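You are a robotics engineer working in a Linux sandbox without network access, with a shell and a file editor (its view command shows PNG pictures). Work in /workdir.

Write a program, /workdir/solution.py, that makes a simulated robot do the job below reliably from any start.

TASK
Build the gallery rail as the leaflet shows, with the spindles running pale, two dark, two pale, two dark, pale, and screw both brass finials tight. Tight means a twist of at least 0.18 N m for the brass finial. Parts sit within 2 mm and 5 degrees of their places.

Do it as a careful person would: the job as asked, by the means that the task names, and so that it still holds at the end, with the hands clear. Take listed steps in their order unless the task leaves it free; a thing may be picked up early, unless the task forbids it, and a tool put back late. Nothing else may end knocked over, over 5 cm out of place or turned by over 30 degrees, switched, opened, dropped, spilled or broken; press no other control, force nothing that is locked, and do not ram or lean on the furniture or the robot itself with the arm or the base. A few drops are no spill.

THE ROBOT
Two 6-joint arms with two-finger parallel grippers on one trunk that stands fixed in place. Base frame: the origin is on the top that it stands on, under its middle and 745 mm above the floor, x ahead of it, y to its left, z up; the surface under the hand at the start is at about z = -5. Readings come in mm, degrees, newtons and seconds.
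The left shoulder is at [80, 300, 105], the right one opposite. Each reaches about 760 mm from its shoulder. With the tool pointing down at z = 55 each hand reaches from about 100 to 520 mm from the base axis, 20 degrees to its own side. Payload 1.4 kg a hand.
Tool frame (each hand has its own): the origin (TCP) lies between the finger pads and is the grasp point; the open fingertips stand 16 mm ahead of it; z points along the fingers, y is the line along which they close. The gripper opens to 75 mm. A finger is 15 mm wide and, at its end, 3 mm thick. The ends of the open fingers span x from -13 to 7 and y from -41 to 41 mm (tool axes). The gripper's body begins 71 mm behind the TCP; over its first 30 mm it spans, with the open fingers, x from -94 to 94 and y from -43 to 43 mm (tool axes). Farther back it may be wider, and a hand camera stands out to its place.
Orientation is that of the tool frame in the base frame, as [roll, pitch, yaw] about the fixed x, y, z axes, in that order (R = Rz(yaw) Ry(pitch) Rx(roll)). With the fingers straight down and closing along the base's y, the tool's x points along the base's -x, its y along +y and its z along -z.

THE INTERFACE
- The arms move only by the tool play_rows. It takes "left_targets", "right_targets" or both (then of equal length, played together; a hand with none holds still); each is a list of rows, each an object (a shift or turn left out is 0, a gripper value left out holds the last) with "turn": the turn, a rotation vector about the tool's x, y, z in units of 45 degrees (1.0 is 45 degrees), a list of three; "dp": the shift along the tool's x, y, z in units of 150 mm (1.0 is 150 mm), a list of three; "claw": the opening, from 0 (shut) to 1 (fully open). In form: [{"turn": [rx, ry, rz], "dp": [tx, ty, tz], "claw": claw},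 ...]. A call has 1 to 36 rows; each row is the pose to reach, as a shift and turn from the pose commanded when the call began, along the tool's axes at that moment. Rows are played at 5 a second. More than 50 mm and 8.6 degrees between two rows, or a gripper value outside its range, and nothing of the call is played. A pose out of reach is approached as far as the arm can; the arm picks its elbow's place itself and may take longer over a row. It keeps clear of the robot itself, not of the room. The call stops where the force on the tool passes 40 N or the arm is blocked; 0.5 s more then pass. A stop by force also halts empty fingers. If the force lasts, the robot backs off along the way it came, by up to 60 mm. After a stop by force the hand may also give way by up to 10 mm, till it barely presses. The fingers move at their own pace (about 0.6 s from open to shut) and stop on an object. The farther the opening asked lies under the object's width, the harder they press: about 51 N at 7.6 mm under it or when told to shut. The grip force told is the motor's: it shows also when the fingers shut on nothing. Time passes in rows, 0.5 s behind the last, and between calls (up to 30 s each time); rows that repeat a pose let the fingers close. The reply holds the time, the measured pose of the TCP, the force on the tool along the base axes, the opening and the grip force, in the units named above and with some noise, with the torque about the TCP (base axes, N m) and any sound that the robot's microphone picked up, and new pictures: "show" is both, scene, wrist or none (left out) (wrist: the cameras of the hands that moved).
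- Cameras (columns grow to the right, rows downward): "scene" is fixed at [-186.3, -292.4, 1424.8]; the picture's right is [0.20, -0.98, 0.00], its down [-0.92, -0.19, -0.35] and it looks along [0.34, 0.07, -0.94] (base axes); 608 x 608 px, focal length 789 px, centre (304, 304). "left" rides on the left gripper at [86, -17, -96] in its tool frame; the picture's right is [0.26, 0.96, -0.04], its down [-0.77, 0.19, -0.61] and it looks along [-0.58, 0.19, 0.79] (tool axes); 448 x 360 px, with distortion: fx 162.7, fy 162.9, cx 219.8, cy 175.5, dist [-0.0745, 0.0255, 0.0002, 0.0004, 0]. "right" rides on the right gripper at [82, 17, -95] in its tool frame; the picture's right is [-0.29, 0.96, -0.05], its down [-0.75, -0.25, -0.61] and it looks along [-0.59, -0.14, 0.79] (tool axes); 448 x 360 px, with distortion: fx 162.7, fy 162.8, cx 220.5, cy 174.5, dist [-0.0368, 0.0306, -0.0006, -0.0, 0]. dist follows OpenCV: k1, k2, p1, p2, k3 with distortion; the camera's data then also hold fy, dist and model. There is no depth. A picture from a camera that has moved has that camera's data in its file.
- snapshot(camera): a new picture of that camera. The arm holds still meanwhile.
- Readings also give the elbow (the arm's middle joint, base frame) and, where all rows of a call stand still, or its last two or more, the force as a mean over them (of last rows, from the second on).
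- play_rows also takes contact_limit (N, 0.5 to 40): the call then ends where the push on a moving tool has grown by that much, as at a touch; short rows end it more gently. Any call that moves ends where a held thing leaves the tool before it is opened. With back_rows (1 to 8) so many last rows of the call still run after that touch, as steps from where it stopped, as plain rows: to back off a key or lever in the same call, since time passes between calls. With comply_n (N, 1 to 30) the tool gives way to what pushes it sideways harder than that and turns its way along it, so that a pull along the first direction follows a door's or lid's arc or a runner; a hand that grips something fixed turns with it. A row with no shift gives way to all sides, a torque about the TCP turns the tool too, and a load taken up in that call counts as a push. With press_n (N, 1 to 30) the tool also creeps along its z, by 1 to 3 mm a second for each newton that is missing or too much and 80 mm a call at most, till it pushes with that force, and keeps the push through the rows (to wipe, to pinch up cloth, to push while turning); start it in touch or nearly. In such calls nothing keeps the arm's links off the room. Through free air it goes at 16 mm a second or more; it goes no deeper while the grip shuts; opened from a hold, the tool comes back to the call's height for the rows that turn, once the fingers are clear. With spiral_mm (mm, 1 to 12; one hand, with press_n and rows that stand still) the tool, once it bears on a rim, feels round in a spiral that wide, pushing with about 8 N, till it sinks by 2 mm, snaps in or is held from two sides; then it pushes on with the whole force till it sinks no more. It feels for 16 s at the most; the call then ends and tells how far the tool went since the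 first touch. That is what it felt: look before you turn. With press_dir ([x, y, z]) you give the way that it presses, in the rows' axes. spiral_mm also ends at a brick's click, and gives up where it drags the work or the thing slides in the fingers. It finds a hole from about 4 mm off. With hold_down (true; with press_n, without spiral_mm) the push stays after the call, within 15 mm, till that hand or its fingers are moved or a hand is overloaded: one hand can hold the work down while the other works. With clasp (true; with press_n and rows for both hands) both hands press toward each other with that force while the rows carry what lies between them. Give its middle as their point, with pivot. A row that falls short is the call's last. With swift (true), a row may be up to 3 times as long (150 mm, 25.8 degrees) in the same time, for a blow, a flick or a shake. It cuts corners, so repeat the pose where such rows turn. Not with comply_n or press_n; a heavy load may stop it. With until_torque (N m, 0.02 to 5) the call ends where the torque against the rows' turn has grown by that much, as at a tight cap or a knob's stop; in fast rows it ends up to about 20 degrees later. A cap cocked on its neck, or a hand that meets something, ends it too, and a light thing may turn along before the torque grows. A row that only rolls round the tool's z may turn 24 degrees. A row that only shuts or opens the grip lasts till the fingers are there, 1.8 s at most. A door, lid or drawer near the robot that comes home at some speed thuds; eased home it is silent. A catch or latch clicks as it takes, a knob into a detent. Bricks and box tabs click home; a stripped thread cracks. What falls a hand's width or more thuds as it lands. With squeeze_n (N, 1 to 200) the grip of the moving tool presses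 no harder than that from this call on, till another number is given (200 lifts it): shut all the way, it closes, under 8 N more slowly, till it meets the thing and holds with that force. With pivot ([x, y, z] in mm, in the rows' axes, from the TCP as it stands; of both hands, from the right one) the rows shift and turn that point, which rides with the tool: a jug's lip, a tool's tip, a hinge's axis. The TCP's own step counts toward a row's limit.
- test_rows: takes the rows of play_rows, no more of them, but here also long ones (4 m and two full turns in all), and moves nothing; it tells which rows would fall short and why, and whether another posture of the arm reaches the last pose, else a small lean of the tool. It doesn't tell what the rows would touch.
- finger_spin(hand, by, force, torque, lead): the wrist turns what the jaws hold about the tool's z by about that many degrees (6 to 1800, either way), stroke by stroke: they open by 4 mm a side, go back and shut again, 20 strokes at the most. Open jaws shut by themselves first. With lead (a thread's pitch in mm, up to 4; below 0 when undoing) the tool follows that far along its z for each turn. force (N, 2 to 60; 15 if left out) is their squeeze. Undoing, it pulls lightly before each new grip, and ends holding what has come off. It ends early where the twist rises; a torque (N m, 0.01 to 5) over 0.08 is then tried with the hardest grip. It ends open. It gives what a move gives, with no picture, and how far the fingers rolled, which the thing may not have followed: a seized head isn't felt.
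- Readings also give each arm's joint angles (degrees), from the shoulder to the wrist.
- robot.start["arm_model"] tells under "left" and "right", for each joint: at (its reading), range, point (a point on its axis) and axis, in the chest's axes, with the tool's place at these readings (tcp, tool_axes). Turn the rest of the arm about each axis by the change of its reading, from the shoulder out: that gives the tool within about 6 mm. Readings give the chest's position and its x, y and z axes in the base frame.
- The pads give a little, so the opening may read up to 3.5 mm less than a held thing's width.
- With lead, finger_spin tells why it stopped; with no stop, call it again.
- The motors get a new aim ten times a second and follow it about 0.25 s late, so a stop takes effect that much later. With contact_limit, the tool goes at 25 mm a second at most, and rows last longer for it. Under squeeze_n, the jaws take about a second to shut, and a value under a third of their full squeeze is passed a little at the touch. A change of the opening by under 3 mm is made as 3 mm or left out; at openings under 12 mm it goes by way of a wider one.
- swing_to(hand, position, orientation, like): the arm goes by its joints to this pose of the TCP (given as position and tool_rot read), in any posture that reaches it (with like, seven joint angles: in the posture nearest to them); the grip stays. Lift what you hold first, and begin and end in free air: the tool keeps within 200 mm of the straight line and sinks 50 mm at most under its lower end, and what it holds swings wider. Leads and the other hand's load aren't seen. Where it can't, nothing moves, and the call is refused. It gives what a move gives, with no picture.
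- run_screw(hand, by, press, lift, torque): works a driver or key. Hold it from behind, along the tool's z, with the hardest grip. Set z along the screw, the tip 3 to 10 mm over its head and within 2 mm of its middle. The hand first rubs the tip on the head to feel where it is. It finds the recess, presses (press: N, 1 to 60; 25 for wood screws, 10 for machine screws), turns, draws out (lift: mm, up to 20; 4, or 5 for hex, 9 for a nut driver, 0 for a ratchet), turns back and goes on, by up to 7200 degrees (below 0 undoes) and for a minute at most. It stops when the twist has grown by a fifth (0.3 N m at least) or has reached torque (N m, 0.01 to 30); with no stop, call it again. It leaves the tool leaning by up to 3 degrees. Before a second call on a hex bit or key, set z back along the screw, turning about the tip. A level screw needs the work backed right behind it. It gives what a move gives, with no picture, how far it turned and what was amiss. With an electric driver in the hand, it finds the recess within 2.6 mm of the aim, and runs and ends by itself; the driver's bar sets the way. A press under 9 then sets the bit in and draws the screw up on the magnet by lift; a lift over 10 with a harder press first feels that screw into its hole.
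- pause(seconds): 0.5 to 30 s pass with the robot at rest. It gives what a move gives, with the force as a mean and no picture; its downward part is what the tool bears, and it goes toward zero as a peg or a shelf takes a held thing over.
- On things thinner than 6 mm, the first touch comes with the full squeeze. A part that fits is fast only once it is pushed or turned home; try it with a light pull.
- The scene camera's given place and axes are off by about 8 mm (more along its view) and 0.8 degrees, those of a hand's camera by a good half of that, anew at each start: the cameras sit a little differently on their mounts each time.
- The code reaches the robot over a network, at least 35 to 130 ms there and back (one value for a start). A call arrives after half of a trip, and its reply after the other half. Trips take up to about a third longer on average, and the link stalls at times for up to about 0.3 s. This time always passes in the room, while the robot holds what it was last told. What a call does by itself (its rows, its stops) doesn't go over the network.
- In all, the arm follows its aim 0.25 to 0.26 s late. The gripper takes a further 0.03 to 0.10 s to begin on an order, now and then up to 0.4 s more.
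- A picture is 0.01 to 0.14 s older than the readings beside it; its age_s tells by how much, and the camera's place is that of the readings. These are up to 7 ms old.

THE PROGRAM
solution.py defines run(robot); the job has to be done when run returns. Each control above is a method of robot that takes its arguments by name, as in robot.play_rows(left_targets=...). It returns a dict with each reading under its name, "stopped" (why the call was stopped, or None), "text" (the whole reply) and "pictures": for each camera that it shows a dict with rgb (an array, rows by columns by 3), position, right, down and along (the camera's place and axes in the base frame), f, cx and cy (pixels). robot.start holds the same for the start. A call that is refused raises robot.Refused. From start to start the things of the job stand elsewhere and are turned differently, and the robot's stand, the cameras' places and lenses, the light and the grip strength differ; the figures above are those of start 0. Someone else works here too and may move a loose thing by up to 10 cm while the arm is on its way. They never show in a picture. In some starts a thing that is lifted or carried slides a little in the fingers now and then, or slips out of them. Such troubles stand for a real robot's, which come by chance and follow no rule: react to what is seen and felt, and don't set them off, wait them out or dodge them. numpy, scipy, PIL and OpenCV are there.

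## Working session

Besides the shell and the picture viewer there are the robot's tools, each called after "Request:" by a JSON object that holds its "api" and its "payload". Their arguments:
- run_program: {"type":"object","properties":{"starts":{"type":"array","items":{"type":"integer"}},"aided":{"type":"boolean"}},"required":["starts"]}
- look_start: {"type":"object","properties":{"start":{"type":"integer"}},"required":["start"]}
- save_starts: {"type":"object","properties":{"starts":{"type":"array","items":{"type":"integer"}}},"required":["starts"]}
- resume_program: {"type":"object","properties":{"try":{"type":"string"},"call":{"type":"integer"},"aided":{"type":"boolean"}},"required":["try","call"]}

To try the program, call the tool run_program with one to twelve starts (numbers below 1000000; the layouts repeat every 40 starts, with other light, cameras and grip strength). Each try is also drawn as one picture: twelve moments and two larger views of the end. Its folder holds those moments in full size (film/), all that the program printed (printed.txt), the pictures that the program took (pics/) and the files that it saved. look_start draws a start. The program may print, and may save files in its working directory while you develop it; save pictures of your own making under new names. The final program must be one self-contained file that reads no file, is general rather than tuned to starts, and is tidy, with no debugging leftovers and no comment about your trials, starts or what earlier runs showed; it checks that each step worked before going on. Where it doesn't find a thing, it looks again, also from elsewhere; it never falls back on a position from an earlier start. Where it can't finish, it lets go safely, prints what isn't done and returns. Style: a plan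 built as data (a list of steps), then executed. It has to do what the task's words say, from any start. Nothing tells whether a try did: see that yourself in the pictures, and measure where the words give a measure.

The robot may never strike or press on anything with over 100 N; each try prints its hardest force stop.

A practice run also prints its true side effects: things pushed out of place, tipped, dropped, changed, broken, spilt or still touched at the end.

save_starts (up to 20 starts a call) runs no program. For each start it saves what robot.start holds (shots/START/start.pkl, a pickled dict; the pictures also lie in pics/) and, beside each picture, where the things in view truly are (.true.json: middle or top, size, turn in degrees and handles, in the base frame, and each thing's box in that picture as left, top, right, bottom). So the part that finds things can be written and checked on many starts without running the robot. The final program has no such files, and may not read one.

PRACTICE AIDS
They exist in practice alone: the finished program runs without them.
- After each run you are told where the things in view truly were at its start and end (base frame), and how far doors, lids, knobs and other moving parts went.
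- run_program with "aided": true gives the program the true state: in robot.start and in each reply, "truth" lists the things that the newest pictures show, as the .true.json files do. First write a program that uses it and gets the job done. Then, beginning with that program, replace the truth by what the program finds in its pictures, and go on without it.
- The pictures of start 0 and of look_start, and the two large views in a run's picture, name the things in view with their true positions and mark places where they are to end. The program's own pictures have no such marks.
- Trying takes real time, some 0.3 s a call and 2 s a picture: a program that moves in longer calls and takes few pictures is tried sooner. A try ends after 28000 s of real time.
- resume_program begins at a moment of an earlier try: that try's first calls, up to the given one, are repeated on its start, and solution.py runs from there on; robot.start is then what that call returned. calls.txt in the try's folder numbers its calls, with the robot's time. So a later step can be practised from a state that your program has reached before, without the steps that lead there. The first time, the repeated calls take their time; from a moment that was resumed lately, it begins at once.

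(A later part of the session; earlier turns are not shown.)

```bash
cd /workdir && ls && wc -l src/*.py && cat build.py && cat src/a_head.py src/b_geometry.py src/c_kinematics.py src/d_shapes.py
```

```text
build.py
cal1.pkl
cal1.py
cal2.pkl
cal2.py
cal3.py
cal4.py
cal5.py
db.pkl
db0.pkl
dev.py
ed.py
exp
fin.pkl
fin1.py
fin2.py
fin3.py
fin4.py
fin5.py
fin_res.pkl
lint.py
lst.py
mkdb.py
mkdb2.py
mkfits.py
mkresume.py
pics
plantest.py
replay.py
rod1.py
runs
rv.py
rv2.py
seated.pkl
sh1.py
shim.py
shots
sm
solution.py
src
src_026
st.py
start0
t.py
t10.py
t11.py
t12.py
t13.py
t14.py
t15.py
t16.py
t2.py
t3.py
t4.py
t5.py
t6.py
t7.py
t8.py
t9.py
tl.py
tr
v
    19 src/a_head.py
   147 src/b_geometry.py
   117 src/c_kinematics.py
    33 src/cam0.py
   138 src/d_shapes.py
   273 src/e_views.py
   111 src/f_calibration.py
    30 src/fit0.py
    95 src/g_paths.py
   269 src/h_arm.py
   290 src/i_survey.py
   194 src/j_routes.py
   145 src/k_sight.py
    34 src/kin0.py
   167 src/l_skills.py
   105 src/m_screwing.py
    78 src/n_recovery.py
   123 src/o_plan.py
  2368 total
"""build.py final | build.py [experiment.py]"""
import sys,glob,re
parts=[open(f).read() for f in sorted(glob.glob('/workdir/src/[a-z]_*.py'))]
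text='\n\n\n'.join(p.strip('\n') for p in parts)+'\n'
if sys.argv[1:]==['final']:
    text=''.join(l for l in text.splitlines(True) if not l.rstrip().endswith('# dev'))
else:
    for f in sys.argv[1:]: text+='\n\n'+open(f).read()
    text+=open('/workdir/shim.py').read()
compile(text,'solution.py','exec')
open('/workdir/solution.py','w').write(text);print(len(text.splitlines()),'lines')
"""Builds the gallery rail with two arms.

The clamped board is the reference for everything: each hand picture that shows it refines a
model of the arms' errors, and every part is found by fitting its known shape to pictures, both
where it lies and while it is held.  Lengths are in mm, angles in degrees, poses are 4 x 4.
"""
import itertools
from contextlib import contextmanager, suppress
from dataclasses import dataclass, replace
from functools import reduce
from typing import Callable

import cv2
import numpy as np
from scipy import ndimage
from scipy.linalg import block_diag
from scipy.spatial.distance import cdist
from scipy.spatial.transform import Rotation


# ----------------------------------------------------------------------------- geometry

X, Y, UP = np.eye(3)
RANDOM = np.random.default_rng(0)


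def norm(v):
    return np.linalg.norm(v, axis=-1)


def unit(v):
    v = np.asarray(v, float)
    return v / np.maximum(norm(v), 1e-12)[..., None]


def rotation(vector):
    """Rotation matrices from rotation vectors in degrees."""
    vector = np.radians(np.asarray(vector, float))
    return Rotation.from_rotvec(vector.reshape(-1, 3)).as_matrix().reshape(vector.shape + (3,))


def rotation_vector(matrix):
    matrix = np.asarray(matrix)[..., :3, :3]
    vector = Rotation.from_matrix(matrix.reshape(-1, 3, 3)).as_rotvec(degrees=True)
    return vector.reshape(matrix.shape[:-1])


def pose(axes=np.eye(3), origin=(0, 0, 0)):
    axes, origin = np.asarray(axes, float), np.asarray(origin, float)
    result = np.zeros(np.broadcast_shapes(axes.shape[:-2], origin.shape[:-1]) + (4, 4))
    result[..., :3, :3], result[..., :3, 3], result[..., 3, 3] = axes, origin, 1
    return result


def shift(vector):
    return pose(origin=vector)


def turn(axis, angle):
    return pose(rotation(np.asarray(angle, float)[..., None] * axis))


def inverse(frame):
    axes = np.swapaxes(frame[..., :3, :3], -1, -2)
    return pose(axes, -(axes @ frame[..., :3, 3:])[..., 0])


def place(frame, points):
    """Points (n x 3) of a frame, or of each of several, in the outer frame."""
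    return np.asarray(points, float) @ np.swapaxes(frame[..., :3, :3], -1, -2) + frame[..., None, :3, 3]


def origin(frame):
    return frame[..., :3, 3]


def nudged(frame, step):
    """The frame after a small turn and shift (six numbers) along its own axes."""
    return frame @ pose(rotation(step[..., :3]), step[..., 3:])


def difference(start, end):
    """The step that nudges one frame into another."""
    between = inverse(start) @ end
    return np.concatenate([rotation_vector(between), origin(between)], -1)


def blend(start, end, fractions):
    """Poses on the straight way between two poses."""
    fractions = np.asarray(fractions, float)[:, None]
    step = difference(start, end)
    return nudged(start, fractions * step)


def flat(spots):
    """Level poses from x, y, z and heading."""
    spots = np.asarray(spots, float)
    return pose(rotation(spots[..., 3:] * UP), spots[..., :3])


def heading(frame):
    return np.degrees(np.arctan2(frame[..., 1, 0], frame[..., 0, 0]))


def angle_between(a, b):
    return np.degrees(np.arccos(np.clip((unit(a) * unit(b)).sum(-1), -1, 1)))


def grid(*axes):
    return np.array(list(itertools.product(*axes)), float)


@dataclass
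class Box:
    frame: np.ndarray
    half: np.ndarray

    def moved(self, frame):
        return Box(frame @ self.frame, self.half)

    def corners(self):
        return place(self.frame, grid((-1, 1), (-1, 1), (-1, 1)) * self.half)

    def along_edges(self, count):
        """Points strewn along the twelve edges, from the middle and along the box's own axes."""
        steps = (np.arange(count)[:, None] + 0.5) * (0.8192, 0.6710, 0.5497, 0.4142) % 1
        free = np.searchsorted(np.cumsum(self.half ** 0.7) / (self.half ** 0.7).sum(), steps[:, 3])
        return self.half * np.where(np.eye(3)[free], 2 * steps[:, :3] - 1, np.sign(steps[:, :3] - 0.5))

    def distance(self, points):
        beyond = np.abs((points - origin(self.frame)) @ self.frame[:3, :3]) - self.half
        return norm(np.maximum(beyond, 0)) + np.minimum(beyond.max(-1), 0)

    def entry(self, eye, rays, margin=0.0):
        """At what multiple of each ray from the eye the box begins; infinite where it is missed."""
        eye = (eye - origin(self.frame)) @ self.frame[:3, :3]
        rays = rays @ self.frame[:3, :3] + 1e-9
        middle, spread = np.moveaxis(-eye / rays, -1, 0), np.moveaxis((self.half + margin) / np.abs(rays), -1, 0)
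        first, last = reduce(np.maximum, middle - spread), reduce(np.minimum, middle + spread)
        return np.where((first < last) & (last > 0), first, np.inf)


def box(low, high):
    low, high = np.array(low, float), np.array(high, float)
    return Box(shift((low + high) / 2), (high - low) / 2)


def ball_row(start, end, radius, count):
    """Balls (x, y, z, radius) in a row."""
    return np.column_stack([np.linspace(start, end, count), np.full(count, radius)])


def move_balls(frame, balls):
    centres = place(frame, balls[:, :3])
    return np.concatenate([centres, np.broadcast_to(balls[:, 3:], centres.shape[:-1] + (1,))], -1)



def climb(score, samples, spread, rounds=7, kept=30):
    """The best sample and its score, after breeding ever closer variations of the good ones."""
    for number in range(rounds):
        best = samples[np.argsort(-score(samples))[:kept]]
        noise = RANDOM.normal(size=(12,) + best.shape) * spread * 0.7 ** number
        samples = np.vstack([best, *(best + noise)])
    scores = score(samples)
    return samples[scores.argmax()], scores.max()

# ----------------------------------------------------------------------------- the robot's shape

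SIDES = {"left": 1, "right": -1}
JOINT_LOW = np.array([-148.0, -88, 2, -88, 2, -118])
JOINT_HIGH = np.array([173.0, 118, 175, 88, 178, 118])
SHOULDER_OUT, UPPER_ARM, WRIST = 20.0, 264.0, 74.05
FOREARM = np.array([-60.0, 0, 245])
HAND = np.array([44.0, 0, 166.3])
FULL_OPENING = 75.0
TOOL_DOWN = pose(np.diag([-1.0, 1, -1]))


def shoulder(side):
    return np.array([60.0, 300 * side, 105])


def joint_axes(side):
    return np.array([-side * UP, Y, Y, Y, -side * X, -side * UP])


def link_frames(side, joints):
    """The frames of the six links, the last with its origin at the TCP."""
    angles = np.asarray(joints, float) - [0, 0, 0, 0, 90, 0]
    offsets = np.array([shoulder(side), SHOULDER_OUT * X, UPPER_ARM * UP, FOREARM, WRIST * UP, 0 * X])
    steps = pose(rotation(angles[..., None] * joint_axes(side)), offsets)
    frames = list(itertools.accumulate(np.moveaxis(steps, -3, 0), np.matmul))
    return frames[:5] + [frames[5] @ shift(HAND)]


def tool_pose(side, joints):
    return link_frames(side, joints)[5]


def joints_for(side, tool):
    """Joint angles for tool poses, whatever the joints' ranges; NaN beyond the arm's length."""
    wrist = origin(tool @ shift(-HAND)) - shoulder(side)
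    swing = np.degrees(np.arctan2(wrist[..., 1], wrist[..., 0]))
    axes = turn(UP, -swing) @ tool
    yaw = np.degrees(np.arcsin(np.clip(-axes[..., 1, 2], -1, 1)))
    pitch = np.arctan2(axes[..., 0, 2], axes[..., 2, 2]) % (2 * np.pi)
    rest = turn(X, -yaw) @ turn(Y, -np.degrees(pitch)) @ axes
    roll = np.degrees(np.arctan2(rest[..., 1, 0], rest[..., 0, 0]))
    out = norm(wrist[..., :2]) - SHOULDER_OUT - WRIST * np.sin(pitch)
    up = wrist[..., 2] - WRIST * np.cos(pitch)
    length, crank = norm(FOREARM), np.arctan2(-FOREARM[0], FOREARM[2])
    cosine = (out ** 2 + up ** 2 - UPPER_ARM ** 2 - length ** 2) / (2 * UPPER_ARM * length)
    bend = np.where(np.abs(cosine) <= 1, np.arccos(np.clip(cosine, -1, 1)), np.nan)
    lean = np.arctan2(out, up) - np.arctan2(length * np.sin(bend), UPPER_ARM + length * np.cos(bend))
    pitches = np.degrees([lean, bend + crank, pitch - lean - bend - crank])
    return np.stack([-side * swing, *pitches, 90 - side * yaw, -side * roll], -1)


def gravity_torques(side, joints):
    """Roughly what the arm's weight asks of its second to fifth joint, in N m."""
    frames, axes = link_frames(side, joints), joint_axes(side)
    masses = ((1, 1.5, (0, 0, 132)), (2, 1.0, (-50, 0, 120)), (3, 0.6, (-20, 0, 40)), (5, 0.9, (-44, 0, -110)))
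    torques = np.zeros(np.shape(joints)[:-1] + (4,))
    for link, mass, centre in masses:
        middle = origin(frames[link]) + frames[link][..., :3, :3] @ centre
        for joint in range(1, min(link, 4) + 1):
            lever, axis = middle - origin(frames[joint]), frames[joint][..., :3, :3] @ axes[joint]
            torques[..., joint - 1] += 9.81e-3 * mass * (lever[..., 0] * axis[..., 1] - lever[..., 1] * axis[..., 0])
    return torques


# A finger by its cross sections along the tool's z: z, the x of its back edge, its thickness.
FINGER_FRONT = 7.0
FINGER_SECTIONS = ((16, -3, 3), (8, -10, 4), (1, -16, 5), (-7, -25, 7), (-16, -34, 9), (-26, -46, 13),
                   (-38, -68, 17), (-48, -94, 21), (-70, -94, 22))
PALM = box((-94, -45, -200), (9, 45, -62))


def finger_balls():
    rows = []
    for z, back, thickness in FINGER_SECTIONS[:-2] + ((-57, -94, 22),):
        radius = max(thickness / 2, 2.0)
        y, z = thickness / 2, min(z, 16 - radius)
        count = min(int((FINGER_FRONT - back) / radius / 1.8) + 1, 5)
        rows.append(ball_row((back + radius, y, z), (FINGER_FRONT - radius, y, z), radius, count))
    return np.vstack(rows)


FINGER_BALLS = finger_balls()
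PALM_BALLS = np.vstack([ball_row((-83, y, -85), (-4, y, -85), 15, 4) for y in (-32, 0, 32)]
                       + [ball_row((-44, 0, -108), (-44, 0, -166), 36, 3), [(-83, 0, -98, 18)]])
LINK_BALLS = (np.vstack([ball_row((0, 0, -80), (0, 0, -40), 42, 2), [(15, 0, 0, 50)]]),
              np.vstack([ball_row((0, 0, 55), (0, 0, 215), 40, 5), [(0, 0, UPPER_ARM, 55)]]),
              np.vstack([ball_row((-60, 0, 70), (-60, 0, 200), 40, 4), [(-45, 0, 20, 55)]]),
              np.array([(0, 0, 0, 47), (-45, 0, 25, 38), (-52, 0, WRIST, 40)]))
TRUNK_BALLS = np.vstack([[(0, 0, 10, 58), (0, 0, 60, 42)], ball_row((-15, 0, 100), (-150, 0, 620), 30, 14),
                         ball_row((-150, 0, 650), (-130, 0, 740), 30, 3),
                         ball_row((-80, -35, 780), (-80, 35, 780), 75, 2)])
FOOT_PLATES = [box((24, 300 * side - 100, -12), (96, 300 * side + 100, 5)) for side in SIDES.values()]


def hand_balls(side, opening):
    """Balls that cover the fingers, the palm and the camera, in the tool frame."""
    finger = FINGER_BALLS + (0, opening / 2, 0, 0)
    camera = [ball_row((5, -3 * side, -120), (65, -14 * side, -113), 10, 4), [(92, -18 * side, -108, 20)]]
    return np.vstack([finger, finger * (1, -1, 1, 1), PALM_BALLS] + camera)


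def hand_outlines(opening):
    """Corner points of convex pieces that make up the fingers and the palm, in the tool frame."""
    sections = [grid((back, FINGER_FRONT), (opening / 2, opening / 2 + thickness), (z,))
                for z, back, thickness in FINGER_SECTIONS]
    pieces = [np.vstack(pair) for pair in zip(sections, sections[1:])]
    return pieces + [piece * (1, -1, 1) for piece in pieces] + [PALM.corners()]


def arm_balls(side, stand, joints, carried):
    """Balls that cover the links, followed by those given in the tool frame."""
    frames = stand @ np.array(link_frames(side, joints))
    parts = [move_balls(frame, balls) for frame, balls in zip(frames, LINK_BALLS)]
    return np.concatenate(parts + [move_balls(frames[5], carried)], -2)


# ----------------------------------------------------------------------------- the things of the job

@dataclass(eq=False)
class Shape:
    """A kind of thing.  Its frame stands on the middle of its foot, with z along its axis."""
    name: str
    colour: str                 # which of a view's colour maps shows it
    pieces: list                # corner points of its convex pieces
    boxes: list                 # what a hand must keep clear of
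    stances: list               # how it can rest, as its frame in a level frame on the table
    twins: np.ndarray           # the turns that leave it looking the same
    marks: tuple = ()           # rims of holes: points, the ways into the holes, the faces they are in

    def __post_init__(self):
        corners = np.vstack(self.pieces)
        self.bounds = box(corners.min(0), corners.max(0))
        self.middle, self.size = origin(self.bounds.frame), 2 * self.bounds.half
        count = 40 + int(self.size.max() / 4)
        rim = self.bounds.along_edges(count)
        self.around = self.middle + rim + np.sign(rim) * (np.abs(rim) == self.bounds.half) * self.depths(count)
        rim = self.bounds.along_edges(count)
        nearest = corners[norm(rim[:, None] + self.middle - corners).argmin(1)] - self.middle
        rim = rim if len(self.pieces) == 1 else nearest
        self.inside = self.middle + np.sign(rim) * np.maximum(np.abs(rim) - self.depths(count), 0)
        radius = max(self.size.min() / 2, 3)
        tip = self.bounds.half * (self.size == self.size.max()) * (1 - radius / self.size.max())
        self.balls = ball_row(self.middle - tip, self.middle + tip, np.median(self.bounds.half) * 1.15,
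                              int(self.size.max() / radius / 1.5) + 1)

    def depths(self, count):
        """Distances from the surface for probes, from close to it to as far as suits the size."""
        return np.geomspace(2, 4 + np.median(self.size) / 4, count)[:, None]


@dataclass(eq=False)
class Thing:
    shape: Shape
    frame: np.ndarray
    label: str = ""
    wear: np.ndarray = 0.0      # added costs of the grips that have been used on it
    turned: float = 0.0         # how far it has been screwed down
    doubtful: bool = False      # it may not be where the frame says
    misfits: int = 0            # how often it did not go all the way into a seat
    false_alarms: int = 0       # how often it was missed and then found in the same place

    def least_share(self):
        """How much of its outline has to show for it to count as seen."""
        return (0.62 if self.shape is FINIAL else 0.5) * 0.75 ** self.false_alarms

    def boxes(self):
        return [part.moved(self.frame) for part in self.shape.boxes]

    def middle(self):
        return origin(self.frame @ shift(self.shape.middle))

    def probes(self):
        return place(self.frame, self.shape.inside)

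    def contents(self):
        return [Thing(SPINDLE, self.frame @ shift(hole)) for hole in BLOCK_HOLES if self.shape is SPINDLE_BLOCK]


def circle(count):
    return rotation(np.arange(count)[:, None] * 360 / count * UP)[:, :, 0]


def turned(*sections):
    """Convex pieces of a turned part, each from its heights and radii."""
    return [np.vstack([circle(20) * radius + height * UP for height, radius in section]) for section in sections]


def upright(width, depth, bottom, top):
    return box((-width / 2, -depth / 2, bottom), (width / 2, depth / 2, top))


def spins(count):
    return turn(UP, np.arange(count) * 360 / count)


def lying(length, radius):
    return shift((-length / 2, 0, radius)) @ turn(Y, 90)


def rims(centres, radius, face, square=False):
    """Marks for round or square holes in a face that looks up (1) or down (-1)."""
    ways = np.repeat(circle(4), 2, 0) if square else circle(8)
    along = np.cross(ways, UP) * np.resize([0.45, -0.45], 8)[:, None] * square
    points = np.vstack([centre + (ways + along) * radius for centre in np.array(centres, float)])
    return points, np.tile(-ways, (len(centres), 1)), np.tile(face * UP, (len(points), 1))


def brim(width, height):
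    """Marks where the sides of a square post meet its top."""
    faces = np.repeat(circle(4), 5, 0)
    points = width * (faces / 2 + np.cross(faces, UP) * np.resize(np.linspace(-1, 1, 5) / 3, 20)[:, None])
    return points + height * UP, np.tile(UP, (20, 1)), faces


def boxy(name, colour, boxes, stances, twins, *marks):
    return Shape(name, colour, [part.corners() for part in boxes], boxes, stances, twins,
                 tuple(np.vstack(column) for column in zip(*marks)))


AS_IS = np.eye(4)
HOLES = [np.array([40.0 * number - 140, 0, 0]) for number in range(8)]
RODS = [np.array([-180.0, 0, 0]), np.array([180.0, 0, 0])]
BOARD_THICKNESS, ROD_TOP, POST_HEIGHT, RAIL_THICKNESS = 28.0, 87.0, 60.0, 16.0
TABLE, SPINDLE_TENON, TOP_TENON, POST_TENON = -BOARD_THICKNESS, 15.0, 8.0, 17.0
PARTS_TOP = TABLE + 92          # no loose part stands higher
LEAD_IN, PITCH = 5.0, 1.0       # how far a finial slips over its rod unturned, and how far a turn takes it
BLOCK_HOLES = [np.array([x, y, 24 - SPINDLE_TENON]) for x in (-25.0, 25.0) for y in (-66, -22, 22, 66)]

BOARD = boxy("board", "warm", [box((-215, -25, -BOARD_THICKNESS), (215, 85, 0))], [], spins(1))
BOARD_TOP = boxy("board top", "warm", [box((-215, -25, -0.01), (215, 85, 0))], [], spins(1),
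                 rims(HOLES, 4.2, 1), rims(RODS, 8.2, 1, square=True))
CLAMPS = boxy("clamps", "any", [upright(66, 32, -BOARD_THICKNESS, 18).moved(shift((x, 67, 0))) for x in (-231, 231)],
              [], spins(1))
ROD = Shape("rod", "any", turned([(0, 2.9), (ROD_TOP, 2.9)]), [upright(6, 6, 0, ROD_TOP)], [], spins(1))
SPINDLE = Shape("spindle", "any",
                turned([(0, 2.6), (1.5, 4), (15, 4)], [(15, 8), (21.5, 8), (24, 5)],
                       [(24, 4.8), (30, 7.3), (35, 8), (42, 7.2), (57, 4.6)], [(57, 5.5), (60, 5.5)],
                       [(60, 7), (75, 7)], [(75, 4), (81.5, 4), (83, 2.6)]),
                [upright(8, 8, 0, 83), upright(15, 15, 15, 75)], [lying(83, 8)], spins(24))
POST = boxy("post", "warm", [upright(24, 24, POST_TENON, 77), upright(16, 16, 0, POST_TENON)],
            [AS_IS, lying(77, 12), shift(77 * UP) @ turn(X, 180)], spins(4), brim(24, 77))
RAIL = boxy("rail", "warm", [upright(400, 26, 0, RAIL_THICKNESS)], [AS_IS], spins(2),
            rims([rod + RAIL_THICKNESS * UP for rod in RODS], 3.5, 1))
FINIAL = Shape("finial", "warm",
               turned([(0.6, 10.5), (3.2, 10.5), (5.6, 7)], [(5.6, 6.8), (10, 6.8)],
                      [(10, 6.8), (13.5, 10.6), (17.5, 12.2), (25.5, 12.2), (30, 10.4), (33.6, 6.6), (37.4, 0.6)]),
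               [upright(22, 22, 0, 36)], [lying(38, 13), AS_IS, shift(34 * UP) @ turn(X, 180)], spins(24))
GALLERY = boxy("gallery", "warm", [upright(400, 26, 0, POST_HEIGHT + RAIL_THICKNESS)], [], spins(1))
SPINDLE_BLOCK = boxy("spindle block", "any", [upright(90, 176, 0, 24)], [AS_IS], spins(2))
POST_BLOCK = boxy("post block", "dark", [upright(110, 60, 0, 24)],
                  [AS_IS, shift((0, 12, 30)) @ turn(X, 90), lying(24, 55)], spins(2))
LEAFLET = boxy("leaflet", "bright", [upright(420, 4, 0, 304)], [turn(X, -30)], spins(1))
LEAFLET.boxes.append(box((-210, 0, 0), (210, 195, 6)).moved(turn(X, 30)))
```

```bash
cd /workdir && cat src/j_routes.py src/o_plan.py
```

```text
# ----------------------------------------------------------------------------- choosing grips

STAND_OFF, FINGER_PLAY, REGRIP = 50.0, 11.0, 8.0
VARIATION = np.array([12, 15, 14, 6, 3.5, 2])       # how far a hold may be varied where nothing else will do


def hold(spot, lean, short=0.0, skew=(0, 0, 0)):
    """The tool's frame in a thing's; a negative lean brings the camera toward its foot, for a good view."""
    return shift(spot) @ pose(rotation(skew)) @ TOOL_DOWN @ turn(Y, lean) @ shift(-short * UP)


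def leaning_cost(lean):
    return abs(lean + 15) / (10 if lean > 0 else 20)


class Handling:
    """The holds for a kind of thing, with their costs; rough ones only serve to fetch it nearer."""

    def __init__(self, width, exact, rough, tips=((0, 0, 0),)):
        self.width, self.tips = width, np.array(tips)
        self.holds, self.costs = map(np.array, zip(*exact, *rough))
        self.rough = np.arange(len(self.holds)) >= len(exact)


BARREL, MAKESHIFT = 22 * UP, 8
HANDLING = {
    SPINDLE: Handling(12.5, [(hold(66 * UP, lean), leaning_cost(lean)) for lean in (-45, -30, -15, 0, 12)]
                      + [(hold(66 * UP, lean, 11), 6) for lean in (-62, 48)],
                      [(hold(36 * UP, lean, 12), 2) for lean in (-130, -110, -90, 50, 70, 90)]),
    POST: Handling(23.5, [(hold(58 * UP, lean, 3), leaning_cost(lean)) for lean in (-60, -45, -30, -15, 0, 15, 30)]
                   + [(hold(60 * UP, lean, 8), 5) for lean in (-62, 48)]
                   + [(hold(38 * UP, lean), MAKESHIFT) for lean in range(-32, 20, 8)]
                   + [(hold(64 * UP, lean, 11), MAKESHIFT) for lean in range(-64, -48, 2)],
                   [(hold(42 * UP, lean, 8), 2) for lean in (-130, -110, -90, 50, 70, 90)]
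                   + [(hold(30 * UP, 118, 8), 4)]
                   + [(hold(55 * UP, lean, 0, skew * UP), MAKESHIFT) for lean in (-60, -40) for skew in (-20, 20)]),
    RAIL: Handling(25.4, [(hold((along, 0, 19), lean), abs(along) / 5 + abs(lean) / 10)
                          for along in (0, -25, 25) for lean in (-25, -12, 0, 12)],
                   [(hold((0, 0, 8), 0, 13, skew * X), MAKESHIFT + abs(skew) / 2) for skew in (-14, -7, 7, 14)], RODS),
    FINIAL: Handling(25.0, [(hold(BARREL, lean, 8), 1 if lean < -30 else 0) for lean in (-74, -62, -20, 0, 20, 47, 58)],
                     [(hold(BARREL, lean, 8), 0) for lean in (-133, -110, -90, 72, 90, 110)]
                     + [(hold(BARREL, lean + side, 12, skew * X), MAKESHIFT + abs(skew) / 5)
                        for side in (-90, 90) for lean in range(-48, 49, 12) for skew in range(-90, 90, 15)]),
}


@dataclass
class Site:
    """Where a thing rests, and at which heights above that it has to find its way into or onto something."""
    frame: np.ndarray
    mouths: tuple = ()

    @property
    def rise(self):
        return max([SPINDLE_TENON, *self.mouths]) + 13


SEATS = {
    SPINDLE: [Site(shift(hole - SPINDLE_TENON * UP), (SPINDLE_TENON,)) for hole in HOLES],
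    POST: [Site(shift(rod - POST_TENON * UP), (ROD_TOP + POST_TENON, POST_TENON)) for rod in RODS],
    RAIL: [Site(shift(POST_HEIGHT * UP), (ROD_TOP - POST_HEIGHT, TOP_TENON))],
    FINIAL: [Site(shift(rod + (ROD_TOP - LEAD_IN) * UP), (LEAD_IN,)) for rod in RODS],
}


def over(thing, seat):
    offset = origin(thing.frame) - origin(seat.frame)
    return norm(offset[:2]) < 6 and offset[2] > -10 and thing.frame[2, 2] > 0.95


def site_of(thing):
    """Where a thing is now; over one of its seats, it has to rise past that seat's mouths."""
    for seat in SEATS[thing.shape]:
        if over(thing, seat):
            return Site(thing.frame, (seat.mouths[0] + origin(seat.frame)[2] - origin(thing.frame)[2],))
    return Site(thing.frame)


def occupant(bench, shape, seat):
    """The thing that is in a seat or stuck on its way into it."""
    return next((thing for thing in bench.all_of(shape) if over(thing, seat)), None)


def span(shape, holds):
    """How wide the thing is between the fingers in each of these holds."""
    return np.where(np.abs(holds[..., 2, 1]) > 0.6, shape.size[2], HANDLING[shape].width)


def strain(postures):
    """A cost for postures with joints near their ends."""
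    room = np.minimum(postures - JOINT_LOW - JOINT_RESERVE, JOINT_HIGH - postures)
    return (np.maximum(1 - room / (15, 15, 25, 12, 25, 25), 0) ** 2).sum(-1) * 3


def approach(arm, tools, rise):
    """The postures at these tool poses, on the way to them, and after lifting."""
    return arm.posture(np.array([tools, tools @ shift(-STAND_OFF / 2 * UP), tools @ shift(-STAND_OFF * UP), shift(rise * UP) @ tools]))


def access(arm, thing, site, holds, leeway=0):
    """What it costs the arm to take or put the thing there, for each of its twins and each hold."""
    tools = site.frame @ thing.shape.twins[:, None] @ holds
    postures = approach(arm, tools, site.rise)
    reached = in_range(postures[0], 1 - leeway) & in_range(postures, -1.5 - leeway / 2).all(0) & (tools[..., 2, 2] < -0.25)
    costs, widths = np.full(reached.shape, np.inf), span(thing.shape, holds)
    for width in set(widths):
        room, good = arm.room(width + FINGER_PLAY, without=[thing]), reached & (widths == width)
        hands = move_balls(tools[good], room.carried)
        good[good] = (hands[..., 2] - hands[..., 3]).min(-1) > TABLE - leeway
        if good.any():
            gaps = room.clearance(arm.true(postures[:, good].reshape(-1, 6))).reshape(len(postures), -1)
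            tightness = 4 / np.maximum(gaps, 1).min(0) + 10 / np.maximum(gaps[2:], 1).min(0)
            costs[good] = np.where(gaps.min(0) > -leeway, tightness + strain(postures[:, good]).max(0), np.inf)
    return costs + np.abs(postures[0, ..., 5]) / 200


def options(bench, thing, site, chosen=True):
    """The least cost of each of the chosen holds for each arm."""
    handling = HANDLING[thing.shape]
    costs = np.full((len(bench.arms), len(handling.holds)), np.inf)
    chosen = chosen & ~(handling.rough & bool(site.mouths))
    costs[:, chosen] = [access(arm, thing, site, handling.holds[chosen]).min(0) for arm in bench.arms]
    return costs + handling.costs / 2


def improvise(arm, thing):
    """How much room there is at best for a variation of one of the holds, and that hold."""
    holds = (thing.shape.twins[:, None] @ HANDLING[thing.shape].holds).reshape(-1, 4, 4)
    holds = holds[(thing.frame @ holds)[:, 2, 2] < -0.25]
    widths, rise = span(thing.shape, holds), site_of(thing).rise
    rooms = {width: arm.room(width + FINGER_PLAY, without=[thing]) for width in set(widths)}

    def varied(samples):
        return nudged(holds[samples[..., 0].astype(int)], np.clip(samples[..., 1:], -1, 1) * VARIATION)

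    def score(samples):
        tools = thing.frame @ varied(samples)
        postures = approach(arm, tools, rise)
        spare = np.minimum(2 * joint_room(postures).min(0) + 3, -30 * (tools[:, 2, 2] + 0.3))
        for width, room in rooms.items():
            if (chosen := (spare > -25) & (widths[samples[:, 0].astype(int)] == width)).any():
                gaps = room.clearance(arm.true(postures[:, chosen].reshape(-1, 6))).reshape(len(postures), -1)
                spare[chosen] = np.maximum(np.minimum(spare[chosen], gaps.min(0)), -25)
        return spare - norm(samples[:, 1:]) ** 2 / 2

    starts = RANDOM.permutation(max(len(holds), 1000))[:2500] % len(holds)
    spread = np.append(0, np.full(6, 0.5))
    sample, spare = climb(score, RANDOM.normal(size=(len(starts), 7)) * spread + np.outer(starts, spread == 0), spread)
    return spare, varied(sample)


def table_sites(bench, thing, stances, count):
    """Free places on the table, within easy reach, where the thing can be put down."""
    spots = on_table(bench, strewn(bench, 150 * count))
    base = place(bench.calibration.board(), spots[:, :3])
    reach = np.minimum(*(norm((base - shoulder(side))[:, :2]) for side in SIDES.values()))
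    spots = spots[(reach > 130) & (reach < 430) & (base[:, 0] > 140) & (np.abs(base[:, 1]) < 520)]
    frames = flat(spots) @ np.array([stances[number % len(stances)] for number in range(len(spots))])
    points = place(frames, thing.shape.balls[:, :3])
    boxes = [part for each in bench.but(thing) for part in each.boxes()] + [part.moved(bench.base()) for part in FOOT_PLATES]
    gaps = np.min([part.distance(points).min(-1) for part in boxes], 0)
    inside = place(bench.calibration.board(), points)[..., 0].min(-1) > 110
    return [Site(frame) for frame in frames[inside & (gaps > (35 if thing.shape is RAIL else 60))][:count]]


def detours(bench, thing, here, there):
    """First legs to places from which another grip takes the thing on, with the cost of the whole way."""
    sites = table_sites(bench, thing, thing.shape.stances[:2 if thing.shape is POST else 1], 90)
    if thing.shape is SPINDLE:
        sites += [seat for seat in SEATS[SPINDLE] if not occupant(bench, SPINDLE, seat)]
    chosen = HANDLING[thing.shape].costs < MAKESHIFT
    for costs in (here.min(0), there.min(0)):
        chosen |= costs < np.sort(costs)[4]
    middles = [options(bench, thing, site, chosen) for site in sites]
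    onward = [(middle + there).min() for middle in middles]
    for site, middle, rest in zip(sites, middles, onward):
        longer = [(middle + other).min() + further + REGRIP for other, further in zip(middles, onward)]
        yield (here + middle).min() + REGRIP + min(rest, *longer), here + middle, site


def route(bench, thing, here, goal, direct=True):
    """The first leg of the cheapest way to bring a thing to a site: arm, hold and where that leg ends."""
    here, there = here + thing.wear, options(bench, thing, goal)
    legs = [((here + there).min() if direct else np.inf, here + there, goal)]
    if legs[0][0] > REGRIP + 6:
        legs += detours(bench, thing, here, there)
    total, choices, site = min(legs, key=lambda leg: leg[0])
    if not np.isfinite(total):
        raise Trouble(f"no arm can bring the {thing.shape.name} to its place")
    arm, index = np.unravel_index(choices.argmin(), choices.shape)
    thing.wear = thing.wear + 2 * (choices == choices.min())
    trace("route", thing.shape.name, total, bench.arms[arm].name, index, "direct" if site is goal else origin(site.frame))  # dev
    return bench.arms[arm], HANDLING[thing.shape].holds[index], site

# ----------------------------------------------------------------------------- the plan

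PATTERN = ("pale", "dark", "dark", "pale", "pale", "dark", "dark", "pale")
ATTEMPTS = 7


def lay_finials_ready(bench):
    """Moves finials out from where the finished rail would bar the way to them."""
    for finial in bench.all_of(FINIAL):
        now = options(bench, finial, site_of(finial))
        with bench.imagined(added=[Thing(GALLERY, AS_IS)]):
            if options(bench, finial, site_of(finial)).min() <= now.min() + 3:
                continue
            arm, grip, site = route(bench, finial, now, SEATS[FINIAL][0], direct=False)
        carry(arm, finial, grip, site)


def fit_part(bench, shape, seat, label=""):
    """Sees to it that a part of this kind sits in the seat."""
    part = occupant(bench, shape, seat)
    if part and part.label != label:
        bring(bench, part, next(site for site in block_sites(bench) if not occupant(bench, shape, site)))
    elif part:
        if height(shape, part.frame, seat.frame) > 1:
            bring(bench, part, seat)
        return
    fitted = [occupant(bench, shape, each) for each in SEATS[shape]]
    spare = [thing for thing in bench.all_of(shape) if thing.label == label
             and (thing not in fitted or shape is SPINDLE and PATTERN[fitted.index(thing)] != label)]
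    there = options(bench, spare[0], seat)
    others = [options(bench, spare[0], each) for each, thing in zip(SEATS[shape], fitted) if each is not seat and not thing
              and shape is not SPINDLE]

    def cost(thing):
        here = options(bench, thing, site_of(thing)) + thing.wear
        ways = [min((here + goal).min(), here.min() + goal.min() + REGRIP, 99) for goal in [there] + others]
        return ways[0] - 0.9 * sum(ways[1:])

    bring(bench, min(spare, key=cost), seat)


def check_row(bench, steps):
    """Looks at posts and spindles together, and does over what is not as it should be."""
    for step in steps:
        step.action(bench, *step.arguments)
    views = tell_colours(bench)
    for thing in bench.all_of(SPINDLE):
        seat = thing.frame
        thing.doubtful = not (sight_seated(bench, views, thing, seat) and thing.frame is seat)
    recover(bench)
    for step in steps:
        step.action(bench, *step.arguments)


def clear_hands(bench):
    for arm in sorted(bench.arms, key=lambda arm: arm.watched is None):
        arm.park()


@dataclass
class Step:
    text: str
    action: Callable
    arguments: tuple = ()


def make_plan():
    ends = ("left", "right")
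    row = [Step(f"set the {end} post on its rod", fit_part, (POST, seat)) for end, seat in zip(ends, SEATS[POST])]
    row += [Step(f"stand a {colour} spindle in hole {number + 1}", fit_part, (SPINDLE, SEATS[SPINDLE][number], colour))
            for number, colour in enumerate(PATTERN)]
    return [Step("find the board", survey_board),
            Step("find the parts", survey_parts),
            Step("tell the pale spindles from the dark ones", tell_colours),
            Step("lay the finials within reach", lay_finials_ready),
            *row,
            Step("check the row", check_row, (row,)),
            Step("lay the top rail on", fit_part, (RAIL, SEATS[RAIL][0])),
            *(Step(f"put the {end} finial on its rod", fit_part, (FINIAL, seat)) for end, seat in zip(ends, SEATS[FINIAL])),
            *(Step(f"screw the {end} finial tight", tighten, (seat,)) for end, seat in zip(ends, SEATS[FINIAL])),
            Step("take the hands clear", clear_hands)]


def succeeds(bench, step):
    for _ in range(ATTEMPTS):
        try:
            recover(bench)
            step.action(bench, *step.arguments)
            save_state(bench, step.text)  # dev
            return True
        except Trouble as trouble:
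            print(f"Trying to {step.text}: {trouble}.")
            save_state(bench, f"TROUBLE {trouble}")  # dev
    return False


def give_up(bench):
    """Lets go of everything as gently as it can."""
    for arm in bench.arms:
        with suppress(Trouble):
            if arm.held:
                set_down(arm)
        with suppress(Trouble):
            if arm.held:
                arm.sink(origin(arm.tool())[2] - TABLE, 9)
                back_off(arm, arm.opening + FINGER_PLAY)
    with suppress(Trouble):
        clear_hands(bench)


def execute(bench, plan):
    for number, step in enumerate(plan):
        bench.step = step.text  # dev
        if not succeeds(bench, step):
            give_up(bench)
            print("Not done: " + "; ".join(step.text for step in plan[number:]) + ".")
            return
    print("The gallery rail is built and both finials are tight.")


def run(robot):
    execute(Bench(robot), make_plan())
```

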